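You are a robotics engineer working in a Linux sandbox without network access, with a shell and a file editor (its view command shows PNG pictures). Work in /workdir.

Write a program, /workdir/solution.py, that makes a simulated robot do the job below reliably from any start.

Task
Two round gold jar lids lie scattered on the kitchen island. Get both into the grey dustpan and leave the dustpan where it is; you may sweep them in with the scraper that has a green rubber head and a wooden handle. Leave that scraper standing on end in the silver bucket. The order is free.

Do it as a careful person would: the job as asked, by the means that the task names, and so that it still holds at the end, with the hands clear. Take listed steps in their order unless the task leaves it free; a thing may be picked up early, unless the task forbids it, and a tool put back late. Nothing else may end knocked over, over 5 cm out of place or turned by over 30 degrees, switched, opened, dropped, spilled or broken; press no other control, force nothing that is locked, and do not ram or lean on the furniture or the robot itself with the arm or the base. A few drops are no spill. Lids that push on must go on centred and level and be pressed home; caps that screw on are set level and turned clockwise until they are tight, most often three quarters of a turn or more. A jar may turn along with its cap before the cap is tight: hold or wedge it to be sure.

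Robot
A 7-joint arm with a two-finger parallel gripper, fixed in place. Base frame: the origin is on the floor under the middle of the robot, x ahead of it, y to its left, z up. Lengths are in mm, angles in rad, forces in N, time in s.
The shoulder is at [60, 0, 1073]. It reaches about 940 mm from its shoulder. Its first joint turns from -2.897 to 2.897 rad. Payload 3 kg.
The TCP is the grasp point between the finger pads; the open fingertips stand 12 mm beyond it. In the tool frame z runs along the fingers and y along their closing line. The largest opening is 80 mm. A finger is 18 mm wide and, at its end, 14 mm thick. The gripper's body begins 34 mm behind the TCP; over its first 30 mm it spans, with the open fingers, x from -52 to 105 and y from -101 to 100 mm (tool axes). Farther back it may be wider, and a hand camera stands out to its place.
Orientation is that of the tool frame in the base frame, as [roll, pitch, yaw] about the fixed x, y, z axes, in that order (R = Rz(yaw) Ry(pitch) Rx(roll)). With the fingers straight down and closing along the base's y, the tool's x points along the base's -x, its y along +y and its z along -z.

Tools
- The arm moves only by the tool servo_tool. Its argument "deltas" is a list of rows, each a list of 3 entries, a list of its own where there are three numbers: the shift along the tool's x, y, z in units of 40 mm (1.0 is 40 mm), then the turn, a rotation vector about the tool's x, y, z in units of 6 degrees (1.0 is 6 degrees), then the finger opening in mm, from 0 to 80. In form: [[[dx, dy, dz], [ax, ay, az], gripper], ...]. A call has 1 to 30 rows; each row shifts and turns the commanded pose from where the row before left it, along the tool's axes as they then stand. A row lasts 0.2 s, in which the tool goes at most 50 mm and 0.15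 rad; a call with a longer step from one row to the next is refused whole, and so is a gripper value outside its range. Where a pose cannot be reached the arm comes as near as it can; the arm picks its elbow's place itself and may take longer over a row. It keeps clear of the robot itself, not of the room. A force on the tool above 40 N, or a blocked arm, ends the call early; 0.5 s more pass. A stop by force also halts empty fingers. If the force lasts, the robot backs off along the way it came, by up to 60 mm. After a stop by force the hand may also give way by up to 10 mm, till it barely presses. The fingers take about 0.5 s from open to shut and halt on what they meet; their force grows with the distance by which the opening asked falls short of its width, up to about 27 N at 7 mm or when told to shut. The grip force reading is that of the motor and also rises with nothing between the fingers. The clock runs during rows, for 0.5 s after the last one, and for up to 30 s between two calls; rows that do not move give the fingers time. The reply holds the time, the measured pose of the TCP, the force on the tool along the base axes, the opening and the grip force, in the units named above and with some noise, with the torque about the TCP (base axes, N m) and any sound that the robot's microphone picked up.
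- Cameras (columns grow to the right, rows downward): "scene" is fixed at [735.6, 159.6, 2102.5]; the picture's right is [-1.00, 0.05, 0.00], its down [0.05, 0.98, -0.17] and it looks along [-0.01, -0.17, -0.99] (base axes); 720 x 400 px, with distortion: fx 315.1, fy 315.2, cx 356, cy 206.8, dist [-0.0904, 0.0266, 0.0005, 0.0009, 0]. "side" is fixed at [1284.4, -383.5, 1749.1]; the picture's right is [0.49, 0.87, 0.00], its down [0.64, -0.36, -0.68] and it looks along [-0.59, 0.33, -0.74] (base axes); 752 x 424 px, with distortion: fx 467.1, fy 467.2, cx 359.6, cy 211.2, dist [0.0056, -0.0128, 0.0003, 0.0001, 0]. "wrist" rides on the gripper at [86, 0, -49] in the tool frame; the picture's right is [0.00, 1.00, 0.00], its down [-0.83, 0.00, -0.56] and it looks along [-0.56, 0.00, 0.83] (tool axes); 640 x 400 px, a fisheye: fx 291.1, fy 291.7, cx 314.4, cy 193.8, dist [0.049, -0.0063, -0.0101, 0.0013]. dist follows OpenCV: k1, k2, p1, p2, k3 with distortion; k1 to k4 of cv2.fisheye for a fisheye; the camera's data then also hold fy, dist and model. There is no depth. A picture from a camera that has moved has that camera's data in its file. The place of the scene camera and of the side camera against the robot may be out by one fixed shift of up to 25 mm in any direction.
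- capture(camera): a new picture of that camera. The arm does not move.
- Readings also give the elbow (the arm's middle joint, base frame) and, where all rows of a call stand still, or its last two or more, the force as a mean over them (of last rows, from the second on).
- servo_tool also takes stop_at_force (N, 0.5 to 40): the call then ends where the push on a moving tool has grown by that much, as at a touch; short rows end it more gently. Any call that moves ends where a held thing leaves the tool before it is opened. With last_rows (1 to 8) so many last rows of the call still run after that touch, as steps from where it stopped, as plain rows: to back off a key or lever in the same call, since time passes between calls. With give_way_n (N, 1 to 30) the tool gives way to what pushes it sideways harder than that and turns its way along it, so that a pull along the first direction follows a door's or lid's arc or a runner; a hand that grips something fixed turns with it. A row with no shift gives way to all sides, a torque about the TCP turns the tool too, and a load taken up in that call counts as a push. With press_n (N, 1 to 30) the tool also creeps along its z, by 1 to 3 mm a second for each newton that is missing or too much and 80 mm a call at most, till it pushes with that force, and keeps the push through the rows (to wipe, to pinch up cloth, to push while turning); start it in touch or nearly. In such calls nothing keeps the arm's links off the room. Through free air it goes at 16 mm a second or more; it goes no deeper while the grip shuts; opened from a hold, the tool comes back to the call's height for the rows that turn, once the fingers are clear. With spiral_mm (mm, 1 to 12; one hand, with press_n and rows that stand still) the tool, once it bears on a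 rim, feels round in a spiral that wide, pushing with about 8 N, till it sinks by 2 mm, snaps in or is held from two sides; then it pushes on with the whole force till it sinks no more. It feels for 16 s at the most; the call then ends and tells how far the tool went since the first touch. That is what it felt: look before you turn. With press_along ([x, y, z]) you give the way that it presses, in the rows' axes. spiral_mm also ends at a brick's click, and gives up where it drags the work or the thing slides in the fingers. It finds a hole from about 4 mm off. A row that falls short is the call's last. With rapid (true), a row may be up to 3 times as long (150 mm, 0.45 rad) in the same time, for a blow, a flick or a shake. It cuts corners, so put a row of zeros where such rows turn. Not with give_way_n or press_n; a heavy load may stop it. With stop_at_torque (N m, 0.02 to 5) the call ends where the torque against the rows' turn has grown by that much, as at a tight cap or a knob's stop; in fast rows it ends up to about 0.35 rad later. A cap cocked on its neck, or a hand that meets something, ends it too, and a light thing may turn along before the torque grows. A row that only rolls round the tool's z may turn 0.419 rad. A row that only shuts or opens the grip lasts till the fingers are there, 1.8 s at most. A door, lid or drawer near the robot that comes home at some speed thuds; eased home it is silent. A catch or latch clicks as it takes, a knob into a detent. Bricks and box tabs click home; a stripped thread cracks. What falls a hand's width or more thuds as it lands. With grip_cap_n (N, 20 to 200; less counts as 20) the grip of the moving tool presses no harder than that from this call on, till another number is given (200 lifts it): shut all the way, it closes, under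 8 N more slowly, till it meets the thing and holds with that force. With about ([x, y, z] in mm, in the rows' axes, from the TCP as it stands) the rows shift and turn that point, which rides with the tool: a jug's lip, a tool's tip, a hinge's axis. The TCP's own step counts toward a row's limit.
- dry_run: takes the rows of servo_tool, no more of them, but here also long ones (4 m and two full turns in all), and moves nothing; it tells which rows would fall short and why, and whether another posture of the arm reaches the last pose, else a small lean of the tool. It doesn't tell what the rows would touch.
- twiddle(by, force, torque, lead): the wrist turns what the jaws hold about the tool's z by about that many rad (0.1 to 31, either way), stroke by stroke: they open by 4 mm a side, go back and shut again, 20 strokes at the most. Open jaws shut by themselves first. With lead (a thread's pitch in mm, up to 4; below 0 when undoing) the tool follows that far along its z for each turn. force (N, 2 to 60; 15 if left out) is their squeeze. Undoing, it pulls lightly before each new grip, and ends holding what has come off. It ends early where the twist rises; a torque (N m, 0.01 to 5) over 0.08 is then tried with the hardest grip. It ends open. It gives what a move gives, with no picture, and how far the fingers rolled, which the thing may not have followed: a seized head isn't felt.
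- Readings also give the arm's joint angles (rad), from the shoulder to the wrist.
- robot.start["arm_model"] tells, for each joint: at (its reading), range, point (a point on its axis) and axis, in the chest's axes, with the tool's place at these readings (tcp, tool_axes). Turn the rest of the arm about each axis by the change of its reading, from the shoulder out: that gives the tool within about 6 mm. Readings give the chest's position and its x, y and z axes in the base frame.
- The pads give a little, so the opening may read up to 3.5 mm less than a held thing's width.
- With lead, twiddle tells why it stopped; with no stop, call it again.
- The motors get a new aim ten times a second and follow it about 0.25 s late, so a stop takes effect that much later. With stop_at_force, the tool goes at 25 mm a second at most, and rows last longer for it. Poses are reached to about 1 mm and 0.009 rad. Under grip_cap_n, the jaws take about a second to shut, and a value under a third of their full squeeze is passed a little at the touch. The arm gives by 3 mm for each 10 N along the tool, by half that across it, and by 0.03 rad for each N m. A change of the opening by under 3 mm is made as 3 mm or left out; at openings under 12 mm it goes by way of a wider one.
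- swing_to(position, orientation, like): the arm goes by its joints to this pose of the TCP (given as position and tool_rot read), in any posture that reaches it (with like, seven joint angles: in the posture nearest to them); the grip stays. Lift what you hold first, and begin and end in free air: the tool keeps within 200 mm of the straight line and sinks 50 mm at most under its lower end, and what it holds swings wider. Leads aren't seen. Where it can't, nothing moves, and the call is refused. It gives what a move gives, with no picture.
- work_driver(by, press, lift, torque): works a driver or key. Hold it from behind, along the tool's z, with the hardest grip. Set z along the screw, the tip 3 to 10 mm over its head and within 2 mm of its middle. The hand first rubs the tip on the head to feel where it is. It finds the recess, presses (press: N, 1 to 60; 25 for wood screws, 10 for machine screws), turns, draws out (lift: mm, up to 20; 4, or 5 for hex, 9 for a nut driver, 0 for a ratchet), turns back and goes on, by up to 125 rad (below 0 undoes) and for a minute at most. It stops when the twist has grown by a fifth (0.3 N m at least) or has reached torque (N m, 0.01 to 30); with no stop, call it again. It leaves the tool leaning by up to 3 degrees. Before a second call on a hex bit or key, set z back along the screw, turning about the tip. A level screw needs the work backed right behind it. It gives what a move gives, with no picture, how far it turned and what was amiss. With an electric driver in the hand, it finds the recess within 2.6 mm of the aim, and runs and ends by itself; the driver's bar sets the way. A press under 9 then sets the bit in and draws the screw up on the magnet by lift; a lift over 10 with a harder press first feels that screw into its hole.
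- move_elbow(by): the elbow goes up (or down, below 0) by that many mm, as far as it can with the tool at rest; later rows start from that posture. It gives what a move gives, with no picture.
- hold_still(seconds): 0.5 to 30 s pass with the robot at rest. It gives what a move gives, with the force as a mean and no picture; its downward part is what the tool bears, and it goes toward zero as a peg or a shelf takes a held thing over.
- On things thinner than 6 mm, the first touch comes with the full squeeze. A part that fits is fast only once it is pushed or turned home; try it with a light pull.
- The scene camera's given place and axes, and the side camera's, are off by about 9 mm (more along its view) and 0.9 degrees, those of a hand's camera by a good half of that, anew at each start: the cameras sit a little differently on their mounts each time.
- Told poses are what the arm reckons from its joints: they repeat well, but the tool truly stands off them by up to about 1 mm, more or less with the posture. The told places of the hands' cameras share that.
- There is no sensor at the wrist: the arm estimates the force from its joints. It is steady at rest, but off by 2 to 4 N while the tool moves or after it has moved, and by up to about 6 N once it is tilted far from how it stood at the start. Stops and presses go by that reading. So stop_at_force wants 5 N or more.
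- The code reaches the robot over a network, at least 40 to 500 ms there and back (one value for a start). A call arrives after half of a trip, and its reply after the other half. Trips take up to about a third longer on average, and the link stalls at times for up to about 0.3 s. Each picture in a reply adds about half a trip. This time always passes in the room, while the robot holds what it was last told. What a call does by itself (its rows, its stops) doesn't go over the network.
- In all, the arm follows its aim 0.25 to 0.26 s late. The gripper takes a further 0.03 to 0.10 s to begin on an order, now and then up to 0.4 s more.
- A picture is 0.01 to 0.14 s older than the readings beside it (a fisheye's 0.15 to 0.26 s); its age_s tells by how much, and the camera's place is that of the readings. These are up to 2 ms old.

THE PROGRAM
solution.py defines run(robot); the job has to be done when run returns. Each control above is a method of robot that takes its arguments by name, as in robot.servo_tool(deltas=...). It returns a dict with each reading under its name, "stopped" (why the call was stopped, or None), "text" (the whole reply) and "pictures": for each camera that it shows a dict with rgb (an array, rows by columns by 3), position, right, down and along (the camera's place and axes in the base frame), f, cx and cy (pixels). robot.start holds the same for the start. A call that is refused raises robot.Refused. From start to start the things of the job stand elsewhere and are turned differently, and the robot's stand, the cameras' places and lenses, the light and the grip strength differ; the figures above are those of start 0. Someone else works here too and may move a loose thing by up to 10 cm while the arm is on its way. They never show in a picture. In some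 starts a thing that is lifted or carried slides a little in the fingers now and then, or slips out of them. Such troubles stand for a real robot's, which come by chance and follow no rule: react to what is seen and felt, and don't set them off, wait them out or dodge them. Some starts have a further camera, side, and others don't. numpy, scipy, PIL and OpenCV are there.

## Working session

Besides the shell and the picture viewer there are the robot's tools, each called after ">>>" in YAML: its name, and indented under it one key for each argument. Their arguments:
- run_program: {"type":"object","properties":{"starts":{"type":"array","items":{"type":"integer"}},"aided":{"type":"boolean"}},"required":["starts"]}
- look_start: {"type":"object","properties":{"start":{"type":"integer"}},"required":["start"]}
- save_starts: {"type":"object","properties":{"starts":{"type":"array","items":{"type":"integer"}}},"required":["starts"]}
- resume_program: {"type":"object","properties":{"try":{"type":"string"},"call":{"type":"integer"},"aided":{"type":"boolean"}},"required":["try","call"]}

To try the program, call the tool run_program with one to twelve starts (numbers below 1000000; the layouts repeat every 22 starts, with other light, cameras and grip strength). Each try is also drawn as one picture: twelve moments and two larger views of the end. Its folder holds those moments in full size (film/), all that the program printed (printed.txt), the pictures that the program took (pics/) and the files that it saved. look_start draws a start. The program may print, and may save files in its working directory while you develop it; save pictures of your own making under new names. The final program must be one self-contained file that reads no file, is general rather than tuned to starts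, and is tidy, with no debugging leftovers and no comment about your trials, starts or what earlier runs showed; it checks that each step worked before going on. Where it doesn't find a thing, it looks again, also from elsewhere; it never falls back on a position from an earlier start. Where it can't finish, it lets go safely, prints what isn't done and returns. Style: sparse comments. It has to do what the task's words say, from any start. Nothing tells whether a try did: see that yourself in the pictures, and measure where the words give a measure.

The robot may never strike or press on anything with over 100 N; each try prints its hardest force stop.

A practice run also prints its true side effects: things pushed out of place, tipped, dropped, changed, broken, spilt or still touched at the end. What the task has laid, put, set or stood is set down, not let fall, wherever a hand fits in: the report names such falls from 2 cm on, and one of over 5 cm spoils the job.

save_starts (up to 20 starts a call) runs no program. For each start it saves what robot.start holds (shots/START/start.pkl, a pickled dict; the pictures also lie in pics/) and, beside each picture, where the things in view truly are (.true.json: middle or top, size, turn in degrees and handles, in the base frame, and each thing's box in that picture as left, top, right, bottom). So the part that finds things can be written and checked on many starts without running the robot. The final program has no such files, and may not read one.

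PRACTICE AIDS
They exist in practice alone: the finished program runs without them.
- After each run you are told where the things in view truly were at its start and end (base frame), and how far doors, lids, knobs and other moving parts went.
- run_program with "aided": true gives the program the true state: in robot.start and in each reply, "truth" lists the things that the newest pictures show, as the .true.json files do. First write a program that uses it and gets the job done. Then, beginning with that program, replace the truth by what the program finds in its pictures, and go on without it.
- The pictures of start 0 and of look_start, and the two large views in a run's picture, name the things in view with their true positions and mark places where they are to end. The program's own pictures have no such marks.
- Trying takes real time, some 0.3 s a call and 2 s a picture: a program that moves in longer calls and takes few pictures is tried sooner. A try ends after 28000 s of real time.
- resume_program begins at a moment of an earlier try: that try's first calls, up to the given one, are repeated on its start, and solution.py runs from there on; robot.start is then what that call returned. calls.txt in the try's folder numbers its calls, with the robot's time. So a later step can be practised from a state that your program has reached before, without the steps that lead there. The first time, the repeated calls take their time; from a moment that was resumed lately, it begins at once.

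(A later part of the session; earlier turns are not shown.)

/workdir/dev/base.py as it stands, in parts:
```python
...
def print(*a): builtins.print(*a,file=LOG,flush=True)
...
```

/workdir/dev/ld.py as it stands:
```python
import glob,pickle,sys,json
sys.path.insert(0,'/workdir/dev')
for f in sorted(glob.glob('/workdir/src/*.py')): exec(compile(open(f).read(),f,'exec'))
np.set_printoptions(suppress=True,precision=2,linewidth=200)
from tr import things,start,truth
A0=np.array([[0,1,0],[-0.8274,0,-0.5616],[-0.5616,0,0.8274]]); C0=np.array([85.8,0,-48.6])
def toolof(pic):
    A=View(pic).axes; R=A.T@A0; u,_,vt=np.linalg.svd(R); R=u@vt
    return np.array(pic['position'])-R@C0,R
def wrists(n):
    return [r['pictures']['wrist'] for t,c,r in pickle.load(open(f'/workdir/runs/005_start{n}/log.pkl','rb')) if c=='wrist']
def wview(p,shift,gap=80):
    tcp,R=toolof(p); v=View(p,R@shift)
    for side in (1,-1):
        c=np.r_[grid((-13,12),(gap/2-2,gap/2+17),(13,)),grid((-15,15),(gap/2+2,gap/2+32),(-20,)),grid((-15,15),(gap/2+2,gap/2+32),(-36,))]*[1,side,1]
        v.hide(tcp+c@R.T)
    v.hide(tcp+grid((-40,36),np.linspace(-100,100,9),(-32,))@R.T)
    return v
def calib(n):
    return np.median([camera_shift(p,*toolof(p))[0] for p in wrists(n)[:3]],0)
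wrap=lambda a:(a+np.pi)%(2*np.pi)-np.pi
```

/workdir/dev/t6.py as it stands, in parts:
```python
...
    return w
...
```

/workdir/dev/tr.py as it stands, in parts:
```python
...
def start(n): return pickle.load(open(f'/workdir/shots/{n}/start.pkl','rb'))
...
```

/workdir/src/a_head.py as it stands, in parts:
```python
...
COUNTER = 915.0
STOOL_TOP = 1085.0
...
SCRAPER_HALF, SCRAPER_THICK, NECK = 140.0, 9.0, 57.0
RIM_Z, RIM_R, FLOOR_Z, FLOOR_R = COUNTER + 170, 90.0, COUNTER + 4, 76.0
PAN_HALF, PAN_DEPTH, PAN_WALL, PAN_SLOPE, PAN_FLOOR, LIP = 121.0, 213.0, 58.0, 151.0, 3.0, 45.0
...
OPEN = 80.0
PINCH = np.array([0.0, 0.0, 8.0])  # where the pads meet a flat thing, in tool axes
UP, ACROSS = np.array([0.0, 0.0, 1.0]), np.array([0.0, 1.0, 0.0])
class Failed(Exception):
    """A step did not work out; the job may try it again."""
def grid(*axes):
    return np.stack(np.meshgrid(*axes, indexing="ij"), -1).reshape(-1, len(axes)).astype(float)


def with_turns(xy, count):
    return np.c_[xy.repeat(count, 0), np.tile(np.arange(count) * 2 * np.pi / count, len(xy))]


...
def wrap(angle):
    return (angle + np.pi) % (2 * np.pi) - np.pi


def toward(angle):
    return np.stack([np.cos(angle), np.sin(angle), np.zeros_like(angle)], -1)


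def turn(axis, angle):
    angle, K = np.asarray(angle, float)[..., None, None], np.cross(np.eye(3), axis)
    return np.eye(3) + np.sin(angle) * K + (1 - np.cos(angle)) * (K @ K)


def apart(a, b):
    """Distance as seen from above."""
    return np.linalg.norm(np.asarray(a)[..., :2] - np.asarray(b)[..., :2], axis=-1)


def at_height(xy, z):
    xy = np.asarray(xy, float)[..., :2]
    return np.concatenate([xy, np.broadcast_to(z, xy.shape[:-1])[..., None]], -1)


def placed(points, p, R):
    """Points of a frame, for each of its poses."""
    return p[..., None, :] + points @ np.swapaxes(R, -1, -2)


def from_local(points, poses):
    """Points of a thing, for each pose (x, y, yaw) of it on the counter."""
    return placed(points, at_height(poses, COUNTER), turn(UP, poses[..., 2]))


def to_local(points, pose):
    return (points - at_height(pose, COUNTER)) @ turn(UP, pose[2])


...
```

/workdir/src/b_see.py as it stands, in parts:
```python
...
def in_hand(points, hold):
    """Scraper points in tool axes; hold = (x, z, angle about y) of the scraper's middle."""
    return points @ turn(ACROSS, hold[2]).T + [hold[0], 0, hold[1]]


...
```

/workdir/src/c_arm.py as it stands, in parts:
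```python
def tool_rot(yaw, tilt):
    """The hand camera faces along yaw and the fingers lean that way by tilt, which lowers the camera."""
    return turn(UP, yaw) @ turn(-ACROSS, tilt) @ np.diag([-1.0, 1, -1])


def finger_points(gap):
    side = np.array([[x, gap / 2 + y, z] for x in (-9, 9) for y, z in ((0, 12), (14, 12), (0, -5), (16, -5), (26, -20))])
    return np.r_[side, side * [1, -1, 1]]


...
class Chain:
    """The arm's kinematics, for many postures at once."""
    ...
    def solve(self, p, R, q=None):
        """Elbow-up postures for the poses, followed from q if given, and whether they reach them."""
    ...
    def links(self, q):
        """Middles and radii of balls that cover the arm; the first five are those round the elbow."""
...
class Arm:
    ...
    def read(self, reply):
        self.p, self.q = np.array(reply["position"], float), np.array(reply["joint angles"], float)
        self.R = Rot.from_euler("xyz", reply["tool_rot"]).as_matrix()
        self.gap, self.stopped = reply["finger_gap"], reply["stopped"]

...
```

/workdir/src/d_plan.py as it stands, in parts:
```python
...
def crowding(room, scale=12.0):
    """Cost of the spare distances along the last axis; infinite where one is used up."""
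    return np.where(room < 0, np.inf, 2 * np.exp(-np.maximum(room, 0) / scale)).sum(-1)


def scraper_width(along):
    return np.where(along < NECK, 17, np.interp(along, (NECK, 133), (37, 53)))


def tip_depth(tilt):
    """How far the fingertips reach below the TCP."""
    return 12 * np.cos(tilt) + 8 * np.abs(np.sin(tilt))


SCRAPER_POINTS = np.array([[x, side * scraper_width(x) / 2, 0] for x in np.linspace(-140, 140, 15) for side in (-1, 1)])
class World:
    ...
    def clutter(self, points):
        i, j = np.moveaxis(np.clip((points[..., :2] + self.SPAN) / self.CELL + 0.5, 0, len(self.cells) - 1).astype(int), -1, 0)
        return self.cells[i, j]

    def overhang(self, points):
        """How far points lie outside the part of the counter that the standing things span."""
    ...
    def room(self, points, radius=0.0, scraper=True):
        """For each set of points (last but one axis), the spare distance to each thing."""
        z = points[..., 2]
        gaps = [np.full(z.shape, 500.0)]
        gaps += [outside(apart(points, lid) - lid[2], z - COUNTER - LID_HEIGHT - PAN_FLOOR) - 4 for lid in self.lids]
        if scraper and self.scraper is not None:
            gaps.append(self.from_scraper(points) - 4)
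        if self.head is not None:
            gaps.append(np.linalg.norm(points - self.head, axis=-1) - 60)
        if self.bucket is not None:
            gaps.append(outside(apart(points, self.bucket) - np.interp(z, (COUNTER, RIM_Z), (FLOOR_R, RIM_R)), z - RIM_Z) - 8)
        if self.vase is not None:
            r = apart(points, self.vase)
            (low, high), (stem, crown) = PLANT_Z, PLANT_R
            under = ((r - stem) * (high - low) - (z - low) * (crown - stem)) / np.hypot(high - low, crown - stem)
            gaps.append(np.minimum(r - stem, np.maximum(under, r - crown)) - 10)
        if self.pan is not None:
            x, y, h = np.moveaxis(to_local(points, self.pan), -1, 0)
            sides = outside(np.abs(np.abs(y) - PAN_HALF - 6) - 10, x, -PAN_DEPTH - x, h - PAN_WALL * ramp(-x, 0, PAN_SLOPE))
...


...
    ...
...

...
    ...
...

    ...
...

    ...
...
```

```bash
            back = outside(np.abs(x + PAN_DEPTH) - 13, np.abs(y) - PAN_HALF, h - PAN_WALL)
            handle = outside(np.abs(x + PAN_DEPTH + 65) - 65, np.abs(y) - 15, h - PAN_WALL - 7)
            gaps.append(np.min([sides, back, handle], 0) - 6)
        return np.stack([(gap - radius).min(-1) for gap in gaps], -1)


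class Planner:
    """Chooses grasps, places and routes that the arm reaches and that keep clear of the things."""
    HOVER, CARRY = 70.0, 35.0

    def __init__(self, chain, world):
        self.chain, self.world = chain, world

    def arm_room(self, q):
        balls, radii = self.chain.links(q)
        low = np.where(apart(balls, self.chain.shoulder) > 200, balls[..., 2] - radii, np.inf)
        return np.c_[self.world.room(balls, radii), low[:, :5].min(1) - STOOL_TOP, low.min(1) - COUNTER - 40]

    def rate(self, p, R, gap, cost=0.0, load=None):
        """Costs and postures of candidate paths, each a few poses of the tool (axis 1)."""
        R = np.broadcast_to(R[:, None] if R.ndim == 3 else R, p.shape + (3,))
        hand = placed(np.vstack([PALM, finger_points(gap)] + ([] if load is None else [load])), p, R)
        cost = cost + crowding(hand[:, :, :len(PALM), 2].min((1, 2))[:, None] - COUNTER - 4)
        hand = hand.reshape(len(p), -1, 3)
        cost = cost + crowding(self.world.room(hand))
        q = np.zeros(p.shape[:2] + (7,))
        for k in range(p.shape[1]):
            live = np.flatnonzero(np.isfinite(cost))
            if len(live):
                q[live, k], reached = self.chain.solve(p[live, k], R[live, k], q[live, k - 1] if k else None)
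                spare = np.c_[q[live, k] - self.chain.limits[0], self.chain.limits[1] - q[live, k], q[live, k, 3] - 0.52]
                strain = crowding(spare - 0.04, 0.12) + crowding(self.arm_room(q[live, k]))
                cost[live] += np.where(reached, strain / p.shape[1], np.inf)
        return cost, q

    def landing(self, p, R):
        """Cost of whatever lies under the lowest parts of the open hand."""
        hand = placed(np.r_[PALM, finger_points(OPEN)], p, R)
        return 2 * (self.world.clutter(hand) * ramp(hand[..., 2], COUNTER + 26, COUNTER + 14)).max(-1)

    def route(self, start, goal, gap, load=None):
        """Postures that lead from start to goal, by way of raised and drawn-in ones where needed."""
        ends = np.array([start, goal])
        p, R, _, _ = self.chain.forward(ends)
        nodes = [ends]
        for lift, inward in ((35, 0), (80, 0), (80, 100), (170, 0), (170, 100), (270, 60), (270, 180), (380, 160), (0, 170)):
            q, reached = self.chain.solve(p + lift * UP - inward * toward(self.chain.bearing(p)), R, ends)
            nodes.append(q[reached])
        nodes = np.concatenate(nodes)
        blends = np.random.default_rng(0).integers(len(nodes), size=(10, 2))
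        nodes = np.r_[nodes, nodes[blends].mean(1)]

        i, j = np.triu_indices(len(nodes), 1)
        q = np.linspace(nodes[i], nodes[j], 20, axis=1).reshape(-1, 7)
        p, R, _, _ = self.chain.forward(q)
        hand = placed(np.vstack([PALM, finger_points(gap)] + ([] if load is None else [load])), p, R)
        room = np.c_[self.world.room(hand), self.arm_room(q), hand[..., 2].min(1) - COUNTER - 10]
        danger = 4 * np.exp(-np.maximum(room, -30) / 18).sum(1)
        if load is not None:
            middle = placed(load, p, R).mean(1)
            danger += self.world.overhang(middle) / 20 + (middle[:, 2] - COUNTER) / 100
        room = room.reshape(len(i), 20, -1)
        allowed = np.minimum(np.minimum(room[0, 0], room[0, -1]) - 3, 0)
        length = np.linalg.norm((nodes[i] - nodes[j]) * [1, 1, 1, 0.8, 0.4, 0.4, 0.2], axis=1)
        usable = (room >= allowed).all((1, 2))
        costs = np.zeros((len(nodes),) * 2)
        costs[i, j] = usable * (0.15 + length * (1 + danger.reshape(len(i), -1).mean(1)))
        total, previous = dijkstra(costs, directed=False, indices=1, return_predecessors=True)
        if np.isinf(total[0]):
            raise Failed("there is no clear way for the arm")
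        way = [0]
        while way[-1] != 1:
            way.append(previous[way[-1]])
        return nodes[way]

    def lid_grasps(self, lid):
        yaw, tilt = grid(np.arange(24) * np.pi / 12, (0, -0.2, -0.4, -0.6, -0.75, 0.25)).T
        R = tool_rot(yaw, tilt)
        p = at_height(lid[:2] - (R @ PINCH)[:, :2], COUNTER + 3 + tip_depth(tilt))
        path = p[:, None] + np.outer((self.HOVER, self.CARRY, 0), UP)
        cost, q = self.rate(path, R, OPEN, self.landing(p, R) + 1.5 * np.abs(tilt))
        return Choices(cost, path, R, q, yaw=yaw, tilt=tilt)

    def lid_places(self, radius, tilt, height):
        """Ways in through the pan's mouth and down onto its floor; height is that of the TCP over the lid's foot."""
        pan = self.world.pan
        x, y, yaw = grid((-95, -115, -135, -155), np.arange(-66, 67, 22), pan[2] + np.arange(16) * np.pi / 8).T
        R = tool_rot(yaw, tilt)
        spots = np.stack([np.c_[np.full(len(x), 20), y, np.full(len(x), self.CARRY)], np.c_[x / 2, y, np.full(len(x), self.CARRY)],
                          np.c_[x, y, np.full(len(x), self.CARRY)], np.c_[x, y, np.full(len(x), PAN_FLOOR)]], 1)
        path = from_local(spots.reshape(-1, 3), pan).reshape(spots.shape) + height * UP - ((R @ PINCH) * [1, 1, 0])[:, None]
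        rim = radius * toward(np.arange(12) * np.pi / 6)
        load = (rim - height * UP) @ tool_rot(0, tilt) + (tool_rot(0, tilt) @ PINCH * [1, 1, 0]) @ tool_rot(0, tilt)
        cost = ((x + 130) / 35) ** 2 + ((np.abs(y) - 44) / 35) ** 2 + 0.6 * (1 + np.cos(yaw - pan[2]))
        cost, q = self.rate(path, R, 2 * radius + 12, cost, load)
        return Choices(cost, path, R, q, yaw=yaw)

    def lid_move(self, lid):
        """The grasp from which the lid is also set down best, as the fingers keep their tilt."""
        grasps = self.lid_grasps(lid)
        for tilt in np.unique(grasps.extra["tilt"][np.isfinite(grasps.cost)]):
            places = self.lid_places(lid[2], tilt, 3 + tip_depth(tilt))
            same = grasps.extra["tilt"] == tilt
            twist = np.abs(grasps.q[same, 0, 6, None] - places.q[:, 0, 6])
            grasps.cost[same] += (places.cost + 0.3 * twist).min(1)
        return grasps.best("no way to take the lid to the dustpan")

    def pinches(self, poses, along, yaw, tilt):
        """Tool poses at which the open fingers stand on the counter round that point of the scraper."""
        R = tool_rot(poses[..., 2] + yaw, tilt)
        spot = at_height(poses, 0) + np.asarray(along)[..., None] * toward(poses[..., 2])
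        return at_height(spot - R @ PINCH, COUNTER + 1 + tip_depth(tilt)), R

    def head_grasps(self, poses, along, tilt):
        p, R = self.pinches(poses, along, np.pi, tilt)
        path = p[:, None] + np.outer((self.HOVER, self.CARRY, 0), UP)
        cost, q = self.rate(path, R, OPEN, self.landing(p, R) + ((along - 105) / 15) ** 2 + ((tilt - 0.3) / 0.2) ** 2)
        return Choices(cost, path, R, q, along=along, tilt=tilt)

    def head_grasp(self):
        """A grasp by the head from which the handle can be stood in the bucket."""
        along, tilt = grid((95, 105, 115), (0.15, 0.25, 0.35, 0.45, 0.52)).T
        grasps = self.head_grasps(self.world.scraper, along, tilt)
        for k in np.flatnonzero(np.isfinite(grasps.cost)):
            hold = held_as(self.world.scraper, grasps.path[k, -1], grasps.R[k])
            grasps.cost[k] += self.insertions(hold + [0, 0, 0.08]).cost.min()
        return grasps

    def insertions(self, hold):
        """Paths down into the bucket, over onto its rim, and away from the released scraper."""
        bucket = self.world.bucket
        rest = np.arctan2(RIM_R - 23, RIM_Z - FLOOR_Z)
        yaw, entry, lean = grid(self.chain.bearing(bucket) + np.pi + np.arange(-9, 10) * 0.17, (0, 0.12, 0.24),
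                                rest * np.array([1, 0.75, 0.5, 0.25, 0, -0.75, -1])).T
        leans = np.c_[entry, entry, entry, lean, lean, lean]
        up = np.sin(leans)[..., None] * toward(yaw)[:, None] + np.cos(leans)[..., None] * UP
        floor = at_height(bucket, FLOOR_Z) + 8 * np.sign(lean)[:, None] * toward(yaw)
        foot = floor[:, None] + np.array([RIM_Z - FLOOR_Z + 35, 110, 18, 18, 0, 80])[:, None] * up / up[..., 2:]
        R = tool_rot(yaw[:, None], hold[2] - np.pi / 2 - leans)
        path = foot - R @ in_hand(np.array([-SCRAPER_HALF, 0, 0]), hold)
        cost, q = self.rate(path, R, OPEN, 8 * (1 - np.abs(lean) / rest) + 2 * entry + 0.5 * np.abs(wrap(yaw - self.chain.bearing(bucket) - np.pi)))
        return Choices(cost, path, R, q)

    def relay_grasps(self):
        """Any pinch that lifts the scraper. Skew fingers turn it as they shut, so it may first be dragged aside."""
        pose = self.world.scraper
        along, skew, flip, tilt, drag = grid((35, 10, -20, 95, 115), np.arange(-3, 4) * 0.26, (0, np.pi),
                                             np.arange(-8, 5.1, 1.625) / 10, (0, -45, 45, -80, 80)).T
        p, R = self.pinches(pose, along, flip + skew, tilt)
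        shift = drag[:, None] * toward(pose[2] + np.pi / 2)
        spot = at_height(pose, 0) + along[:, None] * toward(pose[2]) + shift
        yaws = pose[2] + np.outer(skew, (0, 0.25, 0.5, 0.75, 1))
        poses = at_height(spot[:, None] - along[:, None, None] * toward(yaws), yaws)
        swept = from_local(SCRAPER_POINTS, poses).reshape(len(p), -1, 3)
        cost = crowding(self.world.room(swept, scraper=False)) + 3 * self.world.clutter(swept).max(1) + self.world.overhang(swept).max(1) / 10
        cost = np.where((skew == 0) & (drag == 0), 0, cost)
        cost += self.landing(p, R) + np.abs(along - 45) / 50 + 2 * np.abs(skew) + np.abs(drag) / 60 + np.abs(tilt)
        path = p[:, None] + np.outer((self.HOVER, self.CARRY, 0), UP)
        cost, q = self.rate(path, R, OPEN, cost)
        dragged = path[:, ::-1] + shift[:, None]
        cost, _ = self.without_scraper(self.rate, dragged[:, :2], R, 40, cost)
        return Choices(cost, path, R, q, along=along, skew=skew, flip=flip, tilt=tilt, shift=shift, pose=poses[:, -1])

    def without_scraper(self, action, *arguments):
        pose, self.world.scraper = self.world.scraper, None
        try:
            return action(*arguments)
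        finally:
            self.world.scraper = pose

    def relay_places(self, pose, along, flip, tilt):
        """Bare places on the counter where the scraper can be laid and then taken by its head."""
        world = self.world
        reach, bearing = grid(np.arange(480, 830, 30), self.chain.bearing(pose) + np.arange(-14, 15) * 0.045).T
        heads = with_turns((self.chain.shoulder + reach[:, None] * toward(bearing))[:, :2], 24)
        poses = heads - 105 * toward(heads[:, 2])
        outline = from_local(SCRAPER_POINTS, poses)
        cost = crowding(world.room(outline, 8)) + 6 * world.clutter(outline).max(1) + world.overhang(outline).max(1) / 5
        cost += apart(poses, pose) / 300 + np.abs(wrap(poses[:, 2] - pose[2])) / 3
        cost += np.abs(wrap(poses[:, 2] + np.pi - self.chain.bearing(heads))) / 2
        keep = np.argsort(cost)[:700]
        poses, cost = poses[keep], cost[keep]
        cost = cost + 1.5 * np.min([self.head_grasps(poses, np.full(len(poses), 105), np.full(len(poses), t)).cost for t in (0.25, 0.45)], 0)
        p, R = self.pinches(poses, np.full(len(poses), along), flip, np.full(len(poses), tilt))
        path = p[:, None] + np.outer((self.CARRY, 0), UP)
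        cost, q = self.rate(path, R, OPEN, cost + self.landing(p, R))
        return Choices(cost, path, R, q, pose=poses)


def held_as(pose, p, R):
    """The hold (see in_hand) on a scraper that lies at this pose, with its head toward the camera."""
    x, _, z = (at_height(pose, COUNTER + SCRAPER_THICK / 2) - p) @ R
    ahead = toward(pose[2]) @ R
    return np.array([x, z, np.arctan2(-ahead[2], ahead[0])])


class Choices:
    """Candidate paths with their costs, tool orientations, postures and further fields."""

    def __init__(self, cost, path, R, q, **extra):
        self.cost, self.path, self.R, self.q, self.extra = cost, path, R, q, extra

    def best(self, complaint):
        k = self.cost.argmin()
        if np.isinf(self.cost[k]):
            raise Failed(complaint)
        return SimpleNamespace(cost=self.cost[k], path=self.path[k], R=self.R[k], q=self.q[k], **{n: v[k] for n, v in self.extra.items()})


E
sed -i 's/^import time$/import time\nfrom types import SimpleNamespace/' src/a_head.py
cat > dev/t6.py <<'E'
from ld import *
def world(n):
    T=things(n); w=World(); w.lids=[np.r_[T['lids'][0],30.5],np.r_[T['lids'][1],27]]; w.scraper=T['scraper']; w.pan=T['pan']; w.bucket=T['bucket']; w.vase=T['vase']
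    pts=at_height(grid(*[np.arange(-w.SPAN,w.SPAN,w.CELL)]*2),COUNTER)
    c=(apart(pts,T['W']([880,480]))<58)
    for t in np.linspace(-1,1,15): c|=apart(pts,T['W'](np.array([620,420])+71*t*np.array([0.8,-0.6])))<13
    w.cells=ndimage.gaussian_filter(c.reshape(w.cells.shape)*1.0,1.5)
    return w
D=lambda a:np.degrees(a).round().astype(int)
if __name__=='__main__':
  for n in map(int,sys.argv[1:]):
    w=world(n); P=Planner(Chain(start(n)),w); t0=time.time(); out='%d '%n
    try:
        for k in range(2):
            g=P.lid_move(w.lids[0]); lid=w.lids.pop(0); pl=P.lid_places(lid[2],g.tilt,g.path[-1,2]-COUNTER).best('x')
            c=pl.path[-1]+pl.R@PINCH; w.lids.append(np.r_[c[:2],lid[2]]); out+='L c%.1f yaw%d t%d -> %s yaw%d | '%(g.cost,D(g.yaw),D(g.tilt),to_local(c,w.pan)[:2].round(),D(wrap(pl.yaw)))
        G=P.head_grasp()
        if G.cost.min()>12:
            r=P.relay_grasps().best('no relay'); out+='(direct %.1f) RELAY c%.1f s%d skew%d flip%d t%d drag%d'%(G.cost.min(),r.cost,r.along,D(r.skew),D(r.flip),D(r.tilt),np.linalg.norm(r.shift))
            w.scraper=None; pl=P.relay_places(r.pose,r.along,r.flip,r.tilt).best('no place'); out+=' to c%.1f d%d turn%d | '%(pl.cost,apart(pl.pose,r.pose),D(wrap(pl.pose[2]-r.pose[2]))); w.scraper=pl.pose; G=P.head_grasp()
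        g=G.best('no head'); out+='H c%.1f s%d t%d '%(g.cost,g.along,D(g.tilt))
        hold=held_as(w.scraper,g.path[-1],g.R); I=P.insertions(hold+[0,0,0.08]).best('no ins'); up=I.R@in_hand(np.array([1.,0,0]),np.r_[0,0,hold[2]+0.08])
        out+='I c%.1f leans %s head%d q%s'%(I.cost,D(np.arccos(up[[0,4],2])),D(wrap(np.arctan2(I.R[4][1,2],I.R[4][0,2])-P.chain.bearing(w.bucket))),I.q[4].round(1))
    except Failed as e: out+=' FAILED '+str(e)
    print(out,'%.0fs'%(time.time()-t0),flush=True)
E
(python dev/t6.py 0 1 2 3 4 5 6 7 8 > /tmp/a.txt 2>&1 &  python dev/t6.py 9 10 11 12 13 16 18 19 20 > /tmp/b.txt 2>&1; wait); cat /tmp/a.txt /tmp/b.txt
```

```text
0 L c3.7 yaw105 t0 -> [-95. -44.] yaw113 | L c7.3 yaw105 t-23 -> [-95.  44.] yaw-157 |  FAILED no relay 3s
1 L c3.2 yaw105 t14 -> [-115.   22.] yaw157 | L c6.4 yaw120 t-23 -> [-115.  -66.] yaw45 | H c2.2 s105 t14 I c0.3 leans [ 0 22] head-19 q[ 0.3  0.4 -0.   1.8 -2.4  0.7 -0.6] 5s
2 L c3.2 yaw105 t14 -> [-115.   22.] yaw157 | L c6.1 yaw15 t0 -> [-95. -66.] yaw45 | (direct inf) RELAY c9.4 s115 skew0 flip0 t-46 drag0 to c3.7 d109 turn4 | H c1.3 s105 t14 I c0.3 leans [ 0 22] head-19 q[ 0.3  0.4 -0.   1.7 -2.4  0.7 -0.6] 6s
3 L c3.2 yaw105 t14 -> [-115.   22.] yaw157 | L c6.1 yaw0 t0 -> [-95. -66.] yaw45 | (direct inf) RELAY c10.3 s-20 skew0 flip180 t19 drag80 to c1.4 d24 turn-60 | H c1.3 s105 t14 I c0.3 leans [ 0 22] head-19 q[ 0.3  0.4 -0.   1.8 -2.4  0.7 -0.6] 6s
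4 L c3.2 yaw105 t14 -> [-115.   22.] yaw157 | L c6.1 yaw15 t0 -> [-95. -66.] yaw45 | (direct inf) RELAY c11.4 s-20 skew15 flip180 t-27 drag0 to c5.0 d201 turn140 | H c2.4 s105 t14 I c0.3 leans [ 0 22] head-19 q[ 0.3  0.4 -0.   1.8 -2.4  0.7 -0.6] 5s
5 L c3.2 yaw105 t14 -> [-115.  -22.] yaw-157 | L c5.7 yaw120 t0 -> [-95.  66.] yaw135 | H c7.5 s115 t26 I c0.4 leans [ 7 22] head-10 q[ 0.3  0.4 -0.   1.6 -2.5  0.3 -0.6] 2s
6 L c3.2 yaw150 t14 -> [-115.   22.] yaw-157 | L c6.0 yaw60 t0 -> [-95. -66.] yaw-90 | (direct inf) RELAY c26.8 s95 skew30 flip0 t-37 drag0 to c2.1 d185 turn-2 | H c1.5 s105 t14 I c0.5 leans [ 7 22] head-19 q[ 1.1  0.4 -0.   1.6 -2.4  0.7 -0.6] 6s
7 L c3.4 yaw105 t14 -> [-115.  -44.] yaw-158 | L c5.1 yaw15 t14 -> [-95.  44.] yaw134 | (direct inf) RELAY c24.4 s95 skew15 flip0 t-37 drag0 to c1.9 d185 turn-2 | H c1.3 s105 t14 I c0.3 leans [ 0 22] head-19 q[ 0.3  0.3 -0.   1.8 -2.4  0.7 -0.6] 6s
8 L c3.7 yaw105 t0 -> [-95. -44.] yaw113 | L c7.5 yaw120 t-23 -> [-95.  44.] yaw-157 | (direct inf) RELAY c6.8 s10 skew45 flip180 t-37 drag0 to c10.9 d114 turn136 | H c3.4 s105 t9 I c0.2 leans [ 0 22] head-10 q[-0.3  0.6  0.   1.4 -0.5  0.2 -2.6] 5s
9 L c3.4 yaw105 t14 -> [-115.  -22.] yaw-157 | L c5.9 yaw120 t0 -> [-95.  66.] yaw135 | H c3.3 s105 t9 I c0.4 leans [ 0 22] head-19 q[ 0.4  0.4 -0.   1.7 -2.5  0.8 -0.5] 3s
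10 L c3.2 yaw105 t14 -> [-115.   22.] yaw157 | L c6.4 yaw15 t0 -> [-95. -66.] yaw45 | H c2.5 s105 t14 I c0.3 leans [ 0 22] head-19 q[ 0.3  0.4 -0.   1.8 -2.4  0.7 -0.6] 4s
11 L c3.2 yaw105 t14 -> [-115.   22.] yaw157 | L c6.4 yaw120 t-23 -> [-115.  -66.] yaw45 | H c1.6 s105 t20 I c0.3 leans [ 0 22] head-19 q[ 0.2  0.3 -0.   1.8 -2.3  0.6 -0.7] 4s
12 L c3.4 yaw150 t14 -> [-115.  -22.] yaw-113 | L c5.9 yaw165 t0 -> [-95.  66.] yaw-180 | H c4.2 s105 t14 I c0.5 leans [ 7 22] head-19 q[ 1.1  0.4 -0.   1.6 -2.4  0.7 -0.6] 4s
13 L c3.4 yaw105 t14 -> [-115.  -22.] yaw-157 | L c5.9 yaw120 t0 -> [-95.  66.] yaw135 | H c1.8 s105 t14 I c0.3 leans [ 0 22] head-19 q[ 0.3  0.4 -0.   1.7 -2.4  0.7 -0.6] 5s
16 L c3.2 yaw105 t14 -> [-115.   22.] yaw157 | L c6.1 yaw15 t0 -> [-95. -66.] yaw45 | (direct inf) RELAY c18.5 s35 skew30 flip0 t-37 drag0 to c1.8 d126 turn-2 | H c1.3 s105 t14 I c0.3 leans [ 0 22] head-19 q[ 0.3  0.4 -0.   1.8 -2.4  0.7 -0.6] 6s
18 L c3.2 yaw105 t14 -> [-115.   22.] yaw157 | L c6.1 yaw15 t0 -> [-95. -66.] yaw45 | (direct inf) RELAY c17.2 s95 skew30 flip0 t-27 drag45 to c1.1 d95 turn-3 | H c1.3 s105 t14 I c0.3 leans [ 0 22] head-19 q[ 0.3  0.4 -0.   1.8 -2.4  0.7 -0.6] 6s
19 L c3.2 yaw105 t14 -> [-115.   22.] yaw157 | L c6.2 yaw15 t0 -> [-95. -66.] yaw45 | H c4.6 s95 t20 I c0.3 leans [ 0 22] head-19 q[ 0.3  0.4 -0.   1.7 -2.4  0.6 -0.7] 5s
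20 L c3.4 yaw105 t14 -> [-115.  -22.] yaw-157 | L c5.9 yaw120 t0 -> [-95.  66.] yaw135 | (direct inf) RELAY c4.6 s-20 skew0 flip180 t-27 drag0 to c4.3 d180 turn145 | H c2.0 s105 t14 I c0.3 leans [ 0 22] head-19 q[ 0.3  0.3 -0.   1.8 -2.4  0.7 -0.6] 5s
```

```bash
cd /workdir; cat > dev/t7.py <<'E'
from t6 import *
def explain(P,p,R,tag):
    w=P.world; q,ok=P.chain.solve(p,np.tile(R,(len(p),1,1)))
    hand=placed(np.r_[PALM,finger_points(80)],p,R); balls,r=P.chain.links(q)
    per=w.room(balls[-1][:,None],r[:,None])[:,-2]; per0=w.room(balls[0][:,None],r[:,None])[:,-2]
    print(tag,'ok',ok*1,'q4 %.2f'%q[-1,3],'hand(scr,bucket,plant,pan)',w.room(hand).min(0)[1:].round(),'arm',P.arm_room(q).min(0)[2:].round(),'plant ball low',per.argmin(),per.min().round(),'high',per0.argmin(),per0.min().round())
if __name__=='__main__':
  for n in (2,7,16,18,6):
    w=world(n); w.lids=[]; P=Planner(Chain(start(n)),w)
    for along,tilt in ((105,0.15),(105,0.35),(115,0.52)):
        p,R=P.pinches(w.scraper,np.array([along]),np.pi,np.array([tilt])); explain(P,p+np.outer((70,0),UP),R[0],f'{n} {along} {tilt}')
  w=world(0); w.lids=[]; P=Planner(Chain(start(0)),w)
  for along,skew,flip,tilt in ((35,.52,0,-.3),(35,.52,0,-.5),(35,.26,0,-.4),(10,.52,0,-.5),(10,.26,0,-.5),(10,.78,0,-.5),(35,.52,np.pi,.3),(35,.26,np.pi,.3),(35,-.26,0,-.4),(35,-.52,0,-.4),(10,-.26,0,-.5),(10,-.52,0,-.5)):
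        p,R=P.pinches(w.scraper,np.array([along]),flip+skew,np.array([tilt])); explain(P,p+np.outer((70,0),UP),R[0],f'0 {along} {skew} {flip:.0f} {tilt}')
E
python dev/t7.py
```

```text
2 105 0.15 ok [1 1] q4 1.29 hand(scr,bucket,plant,pan) [12. 66. 11. 91.] arm [112. -32. 148.  90.  55.] plant ball low 15 -13.0 high 11 -32.0
2 105 0.35 ok [1 1] q4 1.49 hand(scr,bucket,plant,pan) [12. 75. 11. 75.] arm [133. -19. 111. 113.  49.] plant ball low 15 -14.0 high 15 -19.0
2 115 0.52 ok [1 1] q4 1.63 hand(scr,bucket,plant,pan) [11. 92.  8. 56.] arm [158. -18.  76. 126.  40.] plant ball low 15 2.0 high 14 -18.0
7 105 0.15 ok [1 1] q4 0.93 hand(scr,bucket,plant,pan) [ 12.  20.  19. 239.] arm [ 83. -64. 136.  30.  55.] plant ball low 11 -9.0 high 11 -64.0
7 105 0.35 ok [1 1] q4 1.26 hand(scr,bucket,plant,pan) [ 12.  26.  19. 226.] arm [ 98. -29. 180.  74.  49.] plant ball low 15 -16.0 high 11 -29.0
7 115 0.52 ok [1 1] q4 1.47 hand(scr,bucket,plant,pan) [ 11.  39.  13. 206.] arm [117. -26. 155.  98.  40.] plant ball low 15 -4.0 high 15 -26.0
16 105 0.15 ok [1 1] q4 1.12 hand(scr,bucket,plant,pan) [12. 86. -2. 94.] arm [128. -58. 151.  63.  55.] plant ball low 15 -38.0 high 11 -58.0
16 105 0.35 ok [1 1] q4 1.33 hand(scr,bucket,plant,pan) [12. 95. -3. 79.] arm [151. -59. 113.  90.  49.] plant ball low 15 -39.0 high 15 -59.0
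16 115 0.52 ok [1 1] q4 1.48 hand(scr,bucket,plant,pan) [ 11. 114.  -8.  59.] arm [176. -63.  79. 108.  40.] plant ball low 15 -28.0 high 15 -63.0
18 105 0.15 ok [1 1] q4 1.19 hand(scr,bucket,plant,pan) [12. 81.  4. 92.] arm [121. -49. 149.  74.  55.] plant ball low 15 -31.0 high 11 -49.0
18 105 0.35 ok [1 1] q4 1.39 hand(scr,bucket,plant,pan) [12. 90.  3. 76.] arm [144. -46. 112.  99.  49.] plant ball low 15 -31.0 high 15 -46.0
18 115 0.52 ok [1 1] q4 1.53 hand(scr,bucket,plant,pan) [ 11. 108.  -2.  57.] arm [170. -49.  78. 115.  40.] plant ball low 15 -19.0 high 15 -49.0
6 105 0.15 ok [0 0] q4 0.72 hand(scr,bucket,plant,pan) [ 12.  38.  23. 147.] arm [ 98. -34. 100. -10.  51.] plant ball low 15 -11.0 high 11 -34.0
6 105 0.35 ok [0 0] q4 0.53 hand(scr,bucket,plant,pan) [ 12.  47.  17. 135.] arm [112. -37.  57. -54.  50.] plant ball low 15 -29.0 high 15 -37.0
6 115 0.52 ok [1 1] q4 0.77 hand(scr,bucket,plant,pan) [ 11.  64.  13. 111.] arm [135. -68.  86. -14.  40.] plant ball low 15 -31.0 high 15 -68.0
0 35 0.52 0 -0.3 ok [0 0] q4 0.66 hand(scr,bucket,plant,pan) [  8. -13.  82. 181.] arm [-37. 109. 224. -42.  51.] plant ball low 13 129.0 high 12 109.0
0 35 0.52 0 -0.5 ok [0 0] q4 1.05 hand(scr,bucket,plant,pan) [  6. -30.  88. 191.] arm [-61. 132. 221.  -5.  42.] plant ball low 13 159.0 high 12 132.0
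0 35 0.26 0 -0.4 ok [1 0] q4 1.02 hand(scr,bucket,plant,pan) [ 14. -24.  83. 168.] arm [-38. 119. 199.  30.  47.] plant ball low 13 143.0 high 12 119.0
0 10 0.52 0 -0.5 ok [0 0] q4 0.72 hand(scr,bucket,plant,pan) [ 14.  -7.  75. 179.] arm [-64. 109. 223. -49.  42.] plant ball low 13 145.0 high 12 109.0
0 10 0.26 0 -0.5 ok [0 0] q4 0.91 hand(scr,bucket,plant,pan) [ 14. -16.  72. 163.] arm [-37. 108. 195.   1.  41.] plant ball low 13 144.0 high 12 108.0
0 10 0.78 0 -0.5 ok [0 0] q4 0.39 hand(scr,bucket,plant,pan) [  7.  -9.  71. 201.] arm [-54. 118. 248. -86.  41.] plant ball low 13 149.0 high 12 118.0
0 35 0.52 3 0.3 ok [0 1] q4 0.65 hand(scr,bucket,plant,pan) [  8. -53. 118. 181.] arm [-34. 109. 224. -35.  51.] plant ball low 13 129.0 high 12 109.0
0 35 0.26 3 0.3 ok [1 1] q4 0.82 hand(scr,bucket,plant,pan) [ 15. -40. 116. 164.] arm [-30. 106. 206.   2.  51.] plant ball low 13 128.0 high 12 106.0
0 35 -0.26 0 -0.4 ok [1 1] q4 1.07 hand(scr,bucket,plant,pan) [ 14. -52.  84. 156.] arm [-11. 109. 162.  38.  47.] plant ball low 14 135.0 high 12 109.0
0 35 -0.52 0 -0.4 ok [1 1] q4 1.01 hand(scr,bucket,plant,pan) [  7. -40.  85. 143.] arm [ -2. 100. 152.  30.  47.] plant ball low 14 122.0 high 12 100.0
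0 10 -0.26 0 -0.5 ok [1 1] q4 0.97 hand(scr,bucket,plant,pan) [ 14. -37.  71. 146.] arm [-11.  97. 148.  14.  41.] plant ball low 14 128.0 high 12 97.0
0 10 -0.52 0 -0.5 ok [1 1] q4 0.89 hand(scr,bucket,plant,pan) [ 14. -27.  75. 135.] arm [ -0.  90. 137.   3.  41.] plant ball low 14 112.0 high 12 90.0
```

```bash
cd /workdir; python - <<'E'
s=open('src/d_plan.py').read()
a=s.index('    def pinches(self'); b=s.index('def held_as')
new='''    def pinches(self, poses, along, flip, tilt, cost=0.0):
        """Paths down to where the open fingers stand on the counter, either side of that point of the scraper."""
        R = tool_rot(poses[..., 2] + flip, tilt)
        p = at_height(at_height(poses, 0) + along[:, None] * toward(poses[..., 2]) - R @ PINCH, COUNTER + 1 + tip_depth(tilt))
        path = p[:, None] + np.outer((self.HOVER, self.CARRY, 0), UP)
        cost, q = self.rate(path, R, OPEN, cost + self.landing(p, R), scraper=False)
        return Choices(cost, path, R, q, along=along, flip=np.broadcast_to(flip, len(p)), tilt=tilt)

    def head_grasps(self, poses):
        """For each pose, grasps by the head with the handle pointing away from the camera."""
        k, along, tilt = grid(np.arange(len(poses)), (100, 112), (0.2, 0.35, 0.5)).T
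        return self.pinches(poses[k.astype(int)], along, np.pi, tilt, (along - 100) / 24 + ((tilt - 0.3) / 0.2) ** 2)

    def any_grasps(self, poses):
        """For each pose, grasps that serve to lay the scraper elsewhere."""
        k, along, flip, tilt = grid(np.arange(len(poses)), (115, 90, 35, 5, -25), (0, np.pi), (-0.8, -0.6, -0.4, -0.2, 0, 0.25, 0.45)).T
        return self.pinches(poses[k.astype(int)], along, flip, tilt, self.DETOUR + np.abs(along - 50) / 50 + np.abs(tilt))

    def sweep(self, poses):
        """Cost of the scraper's lying at each pose."""
        outline = from_local(SCRAPER_POINTS, poses)
        room = self.world.room(outline, scraper=False)
        return crowding(room) + 6 * self.world.clutter(outline).max(-1) + self.world.overhang(outline).max(-1) / 5

    def rests(self, pose, grasp):
        """Bare places on the counter where the held scraper can be laid and then taken by its head."""
        reach, bearing = grid(np.arange(480, 830, 30), self.chain.bearing(pose) + np.arange(-14, 15) * 0.045).T
        heads = with_turns((self.chain.shoulder + reach[:, None] * toward(bearing))[:, :2], 24)
        poses = heads - 105 * toward(heads[:, 2])
        cost = self.sweep(poses) + apart(poses, pose) / 300 + np.abs(wrap(poses[:, 2] - pose[2])) / 3
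        cost += np.abs(wrap(poses[:, 2] + np.pi - self.chain.bearing(heads))) / 2
        keep = np.argsort(cost)[:600]
        poses, same = poses[keep], np.ones(len(keep))
        cost = cost[keep] + 1.5 * self.head_grasps(poses).cost.reshape(len(poses), -1).min(1)
        return self.pinches(poses, grasp.along * same, grasp.flip, grasp.tilt * same, cost)

    def nudge(self):
        """The push with shut fingers that best frees a scraper which lies too far off or too close to something."""
        pose = self.world.scraper
        along, side, slant, length = grid((120, 90, 65, 40, 10), (-1, 1), (-0.5, 0, 0.5), (50, 80, 110, 140)).T
        contact = from_local(np.c_[along, side * scraper_width(along) / 2, 0 * along], pose)
        ahead = toward(pose[2] - side * np.pi / 2 + slant)
        poses, value = np.tile(pose, (len(along), 1)), self.DETOUR + length / 100 + np.abs(slant)
        lever = along - DRAG_CENTRE
        for step in range(1, 6):
            shift = ahead * length[:, None] / 5
            twist = np.cross(toward(poses[:, 2]), shift)[:, 2] * lever / (lever ** 2 + DRAG_RADIUS ** 2)
            poses = poses + shift + along[:, None] * (toward(poses[:, 2]) - toward(poses[:, 2] + twist)) + twist[:, None] * UP
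            value += self.sweep(poses) / 3 if step > 1 else 0
        value += np.min([grasps(poses).cost.reshape(len(poses), -1).min(1) for grasps in (self.head_grasps, self.any_grasps)], 0)

        yaw, tilt, roll = grid(np.arange(18) * np.pi / 9, np.arange(-0.8, 0.5, 0.2), np.arange(-2, 3) * 0.22).T
        R = tool_rot(yaw, tilt) @ turn(np.array([1.0, 0, 0]), roll)
        tips = placed(grid((-9, 9), (-14, 14), (12,)), np.zeros(3), R)
        best = None
        for k in np.argsort(value)[:60]:
            if np.isinf(value[k]) or best and value[k] > best.cost:
                break
            away = side[k] * toward(pose[2] + np.pi / 2)
            start = at_height(contact[k] - tips.mean(1) + 30 * away, COUNTER + 1.5 - tips[..., 2].min(1))
            end = start - 14 * away + length[k] * ahead[k]
            path = np.stack([start + 50 * UP, start, (start + end) / 2, end, end + 50 * UP], 1)
            cost = value[k] + np.abs(tilt) + 2 * np.abs(roll) + crowding(self.world.room(placed(finger_points(0), start, R)))
            cost, q = self.rate(path, R, 0, cost, scraper=False)
            if cost.min() < (best.cost if best else np.inf):
                best = Choices(cost, path, R, q).best()
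        return best

    def insertions(self, hold):
        """Paths down into the bucket, over onto its rim, and away from the released scraper."""
        bucket = self.world.bucket
        rest = np.arctan2(RIM_R - 23, RIM_Z - FLOOR_Z)
        aside, entry, lean = grid(np.arange(-9, 10) * 0.17, (0, 0.12, 0.24), rest * np.array([1, 0.75, 0.5, 0.25, 0, -0.75, -1])).T
        yaw = self.chain.bearing(bucket) + np.pi + aside
        leans = np.c_[entry, entry, entry, lean, lean, lean]
        up = np.tan(leans)[..., None] * toward(yaw)[:, None] + UP
        floor = at_height(bucket, FLOOR_Z) + 8 * np.sign(lean)[:, None] * toward(yaw)
        foot = floor[:, None] + np.array([RIM_Z - FLOOR_Z + 35, 110, 18, 18, 0, 80])[:, None] * up
        R = tool_rot(yaw[:, None], hold[2] - np.pi / 2 - leans)
        path = foot - R @ in_hand(np.array([-SCRAPER_HALF, 0, 0]), hold)
        cost, q = self.rate(path, R, OPEN, 8 * (1 - np.abs(lean) / rest) + 2 * entry + np.abs(aside) / 2)
        return Choices(cost, path, R, q)


'''
s=s[:a]+new+s[b:]
s=s.replace("def rate(self, p, R, gap, cost=0.0, load=None):","def rate(self, p, R, gap, cost=0.0, load=None, scraper=True):")
s=s.replace("crowding(self.world.room(hand))","crowding(self.world.room(hand, scraper=scraper))")
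s=s.replace("HOVER, CARRY = 70.0, 35.0","HOVER, CARRY, DETOUR = 65.0, 35.0, 4.0")
s=s.replace('def best(self, complaint):','def best(self, complaint="the arm cannot get there"):')
s=s.replace("""        low = np.where(apart(balls, self.chain.shoulder) > 200, balls[..., 2] - radii, np.inf)
        return np.c_[self.world.room(balls, radii), low[:, :5].min(1) - STOOL_TOP, low.min(1) - COUNTER - 40]""",
"""        low = np.where(apart(balls, self.chain.shoulder) > 200, balls[..., 2] - radii, np.inf)
        stools = low[:, :5] - STOOL_TOP + np.maximum(150 - self.world.overhang(balls[:, :5]), 0) / 2
        return np.c_[self.world.room(balls, radii), stools.min(1), low.min(1) - COUNTER - 30]""")
s=s.replace("COUNTER + 3 + tip_depth(tilt))","COUNTER + 4.5 + tip_depth(tilt))").replace("tilt, 3 + tip_depth(tilt))","tilt, 4.5 + tip_depth(tilt))")
s=s.replace("gaps.append(np.min([sides, back, handle], 0) - 6)","gaps.append(np.min([sides, back, handle], 0) - 3)")
s=s.replace("np.abs(np.abs(y) - PAN_HALF - 6) - 10","np.abs(np.abs(y) - PAN_HALF - 5) - 12").replace("np.abs(x + PAN_DEPTH) - 13","np.abs(x + PAN_DEPTH) - 16")
open('src/d_plan.py','w').write(s)
s=open('src/a_head.py').read()
s=s.replace("RIM_Z, RIM_R,","DRAG_CENTRE, DRAG_RADIUS = 55.0, 80.0  # where along the scraper its friction acts, and how widely\nRIM_Z, RIM_R,",1)
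open('src/a_head.py','w').write(s)
s=open('dev/t6.py').read()
a=s.index("        G=P.head_grasp()"); b=s.index("        hold=held_as")
s=s[:a]+'''        for it in range(4):
            G=P.head_grasps(w.scraper[None]); A=P.any_grasps(w.scraper[None]); N=P.nudge() if min(G.cost.min(),A.cost.min())>8 else None
            c=[G.cost.min(),A.cost.min(),N.cost if N else np.inf]; out+=' %s '%np.round(c,1)
            if np.argmin(c)==0: break
            if np.argmin(c)==1:
                r=A.best(); pose=w.scraper; w.scraper=None; pl=P.rests(pose,r).best('no place'); c_=pl.path[-1]+pl.R@PINCH; yaw=np.arctan2(-pl.R[0,1],pl.R[1,1])-r.flip
                w.scraper=np.r_[(c_-r.along*toward(yaw))[:2],yaw]; out+='RELAY s%d flip%d t%d to c%.1f d%d turn%d |'%(r.along,D(r.flip),D(r.tilt),pl.cost,apart(w.scraper,pose),D(wrap(yaw-pose[2])))
            else:
                out+='NUDGE %s->%s z%s '%(to_local(N.path[1],w.scraper).round(),to_local(N.path[3],w.scraper).round()[:2],(N.R[:,2]@turn(UP,w.scraper[2])).round(1)); raise Failed('')
        g=G.best('no head'); out+='H s%d t%d '%(g.along,D(g.tilt))
'''+s[b:]
s=s.replace("out+='I c%.1f leans %s head%d q%s'","_='I c%.1f leans %s head%d q%s'").replace("out+='L c%.1f yaw%d t%d -> %s yaw%d | '%(g.cost,D(g.yaw),D(g.tilt),to_local(c,w.pan)[:2].round(),D(wrap(pl.yaw)))","out+='L c%.1f t%d %s| '%(g.cost,D(g.tilt),to_local(c,w.pan)[:2].round())")
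open('dev/t6.py','w').write(s)
E
(python dev/t6.py 0 1 2 3 4 5 6 7 8 > /tmp/a.txt 2>&1 &  python dev/t6.py 9 10 11 12 13 16 18 19 20 > /tmp/b.txt 2>&1; wait); cat /tmp/a.txt /tmp/b.txt
```

```text
0 L c3.3 t0 [-115.  -44.]| L c6.9 t-23 [-95.  44.]|  [inf inf inf]  FAILED no head 9s
1 L c3.1 t14 [-115.   22.]| L c5.6 t14 [-155.  -44.]|  [1.  5.7 inf] H s100 t20  2s
2 L c3.1 t14 [-115.   22.]| L c5.1 t14 [-155.  -44.]|  [ inf 10.1 16.7] RELAY s115 flip0 t-46 to c3.4 d109 turn4 | [0.4 4.8 inf] H s100 t20  6s
3 L c3.2 t14 [-115.   22.]| L c5.2 t14 [-155.  -44.]|  [ inf  8.8 13.9] RELAY s-25 flip0 t-23 to c1.9 d81 turn-60 | [0.4 4.8 inf] H s100 t11  10s
4 L c3.1 t14 [-115.   22.]| L c5.1 t14 [-155.  -44.]|  [ inf  8.1 17.4] RELAY s5 flip180 t-23 to c3.3 d153 turn-160 | [0.6 4.4 inf] H s100 t11  5s
5 L c3.1 t0 [-115.  -44.]| L c4.5 t0 [-115.   44.]|  [5.5 8.  inf] H s100 t29  2s
6 L c3.1 t0 [-115.   44.]| L c4.4 t0 [-115.  -44.]|  [ inf  inf 34.2] NUDGE [126. -49.  16.]->[193.  88.] z[-0.5 -0.5 -0.7]  FAILED  5s
7 L c3.3 t0 [-115.  -44.]| L c4.6 t14 [-115.   44.]|  [inf inf inf]  FAILED no head 6s
8 L c3.3 t0 [-115.  -44.]| L c7.1 t-23 [-95.  44.]|  [ inf  inf 14.6] NUDGE [10. 31. 19.]->[-28. -53.] z[-0.   0.6 -0.8]  FAILED  7s
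9 L c3.1 t0 [-115.  -44.]| L c4.7 t0 [-115.   44.]|  [1.7 6.2 inf] H s100 t11  2s
10 L c3.1 t14 [-115.   22.]| L c5.5 t14 [-155.  -44.]|  [1.4 6.  inf] H s100 t20  2s
11 L c3.1 t14 [-115.   22.]| L c5.9 t-11 [-115.  -66.]|  [0.6 5.6 inf] H s100 t20  2s
12 L c3.1 t0 [-115.  -44.]| L c4.7 t0 [-115.   44.]|  [3.  6.1 inf] H s112 t11  2s
13 L c3.2 t0 [-115.  -44.]| L c4.6 t0 [-115.   44.]|  [ 1.  5. inf] H s100 t20  2s
16 L c3.1 t14 [-115.   22.]| L c5.1 t14 [-155.  -44.]|  [ inf  inf 18.5] NUDGE [ 65. -41.  16.]->[117.  70.] z[ 0.  -0.7 -0.7]  FAILED  5s
18 L c3.1 t14 [-115.   22.]| L c5.1 t14 [-155.  -44.]|  [ inf  inf 16.2] NUDGE [ 90. -43.  16.]->[157.  93.] z[ 0.  -0.7 -0.7]  FAILED  5s
19 L c3.2 t14 [-115.   22.]| L c5.2 t14 [-155.  -44.]|  [3.1 6.9 inf] H s100 t20  2s
20 L c3.3 t0 [-115.  -44.]| L c4.7 t14 [-115.   44.]|  [inf 6.6 inf] RELAY s35 flip180 t-34 to c3.8 d139 turn160 | [0.9 4.4 inf] H s100 t11  3s
```

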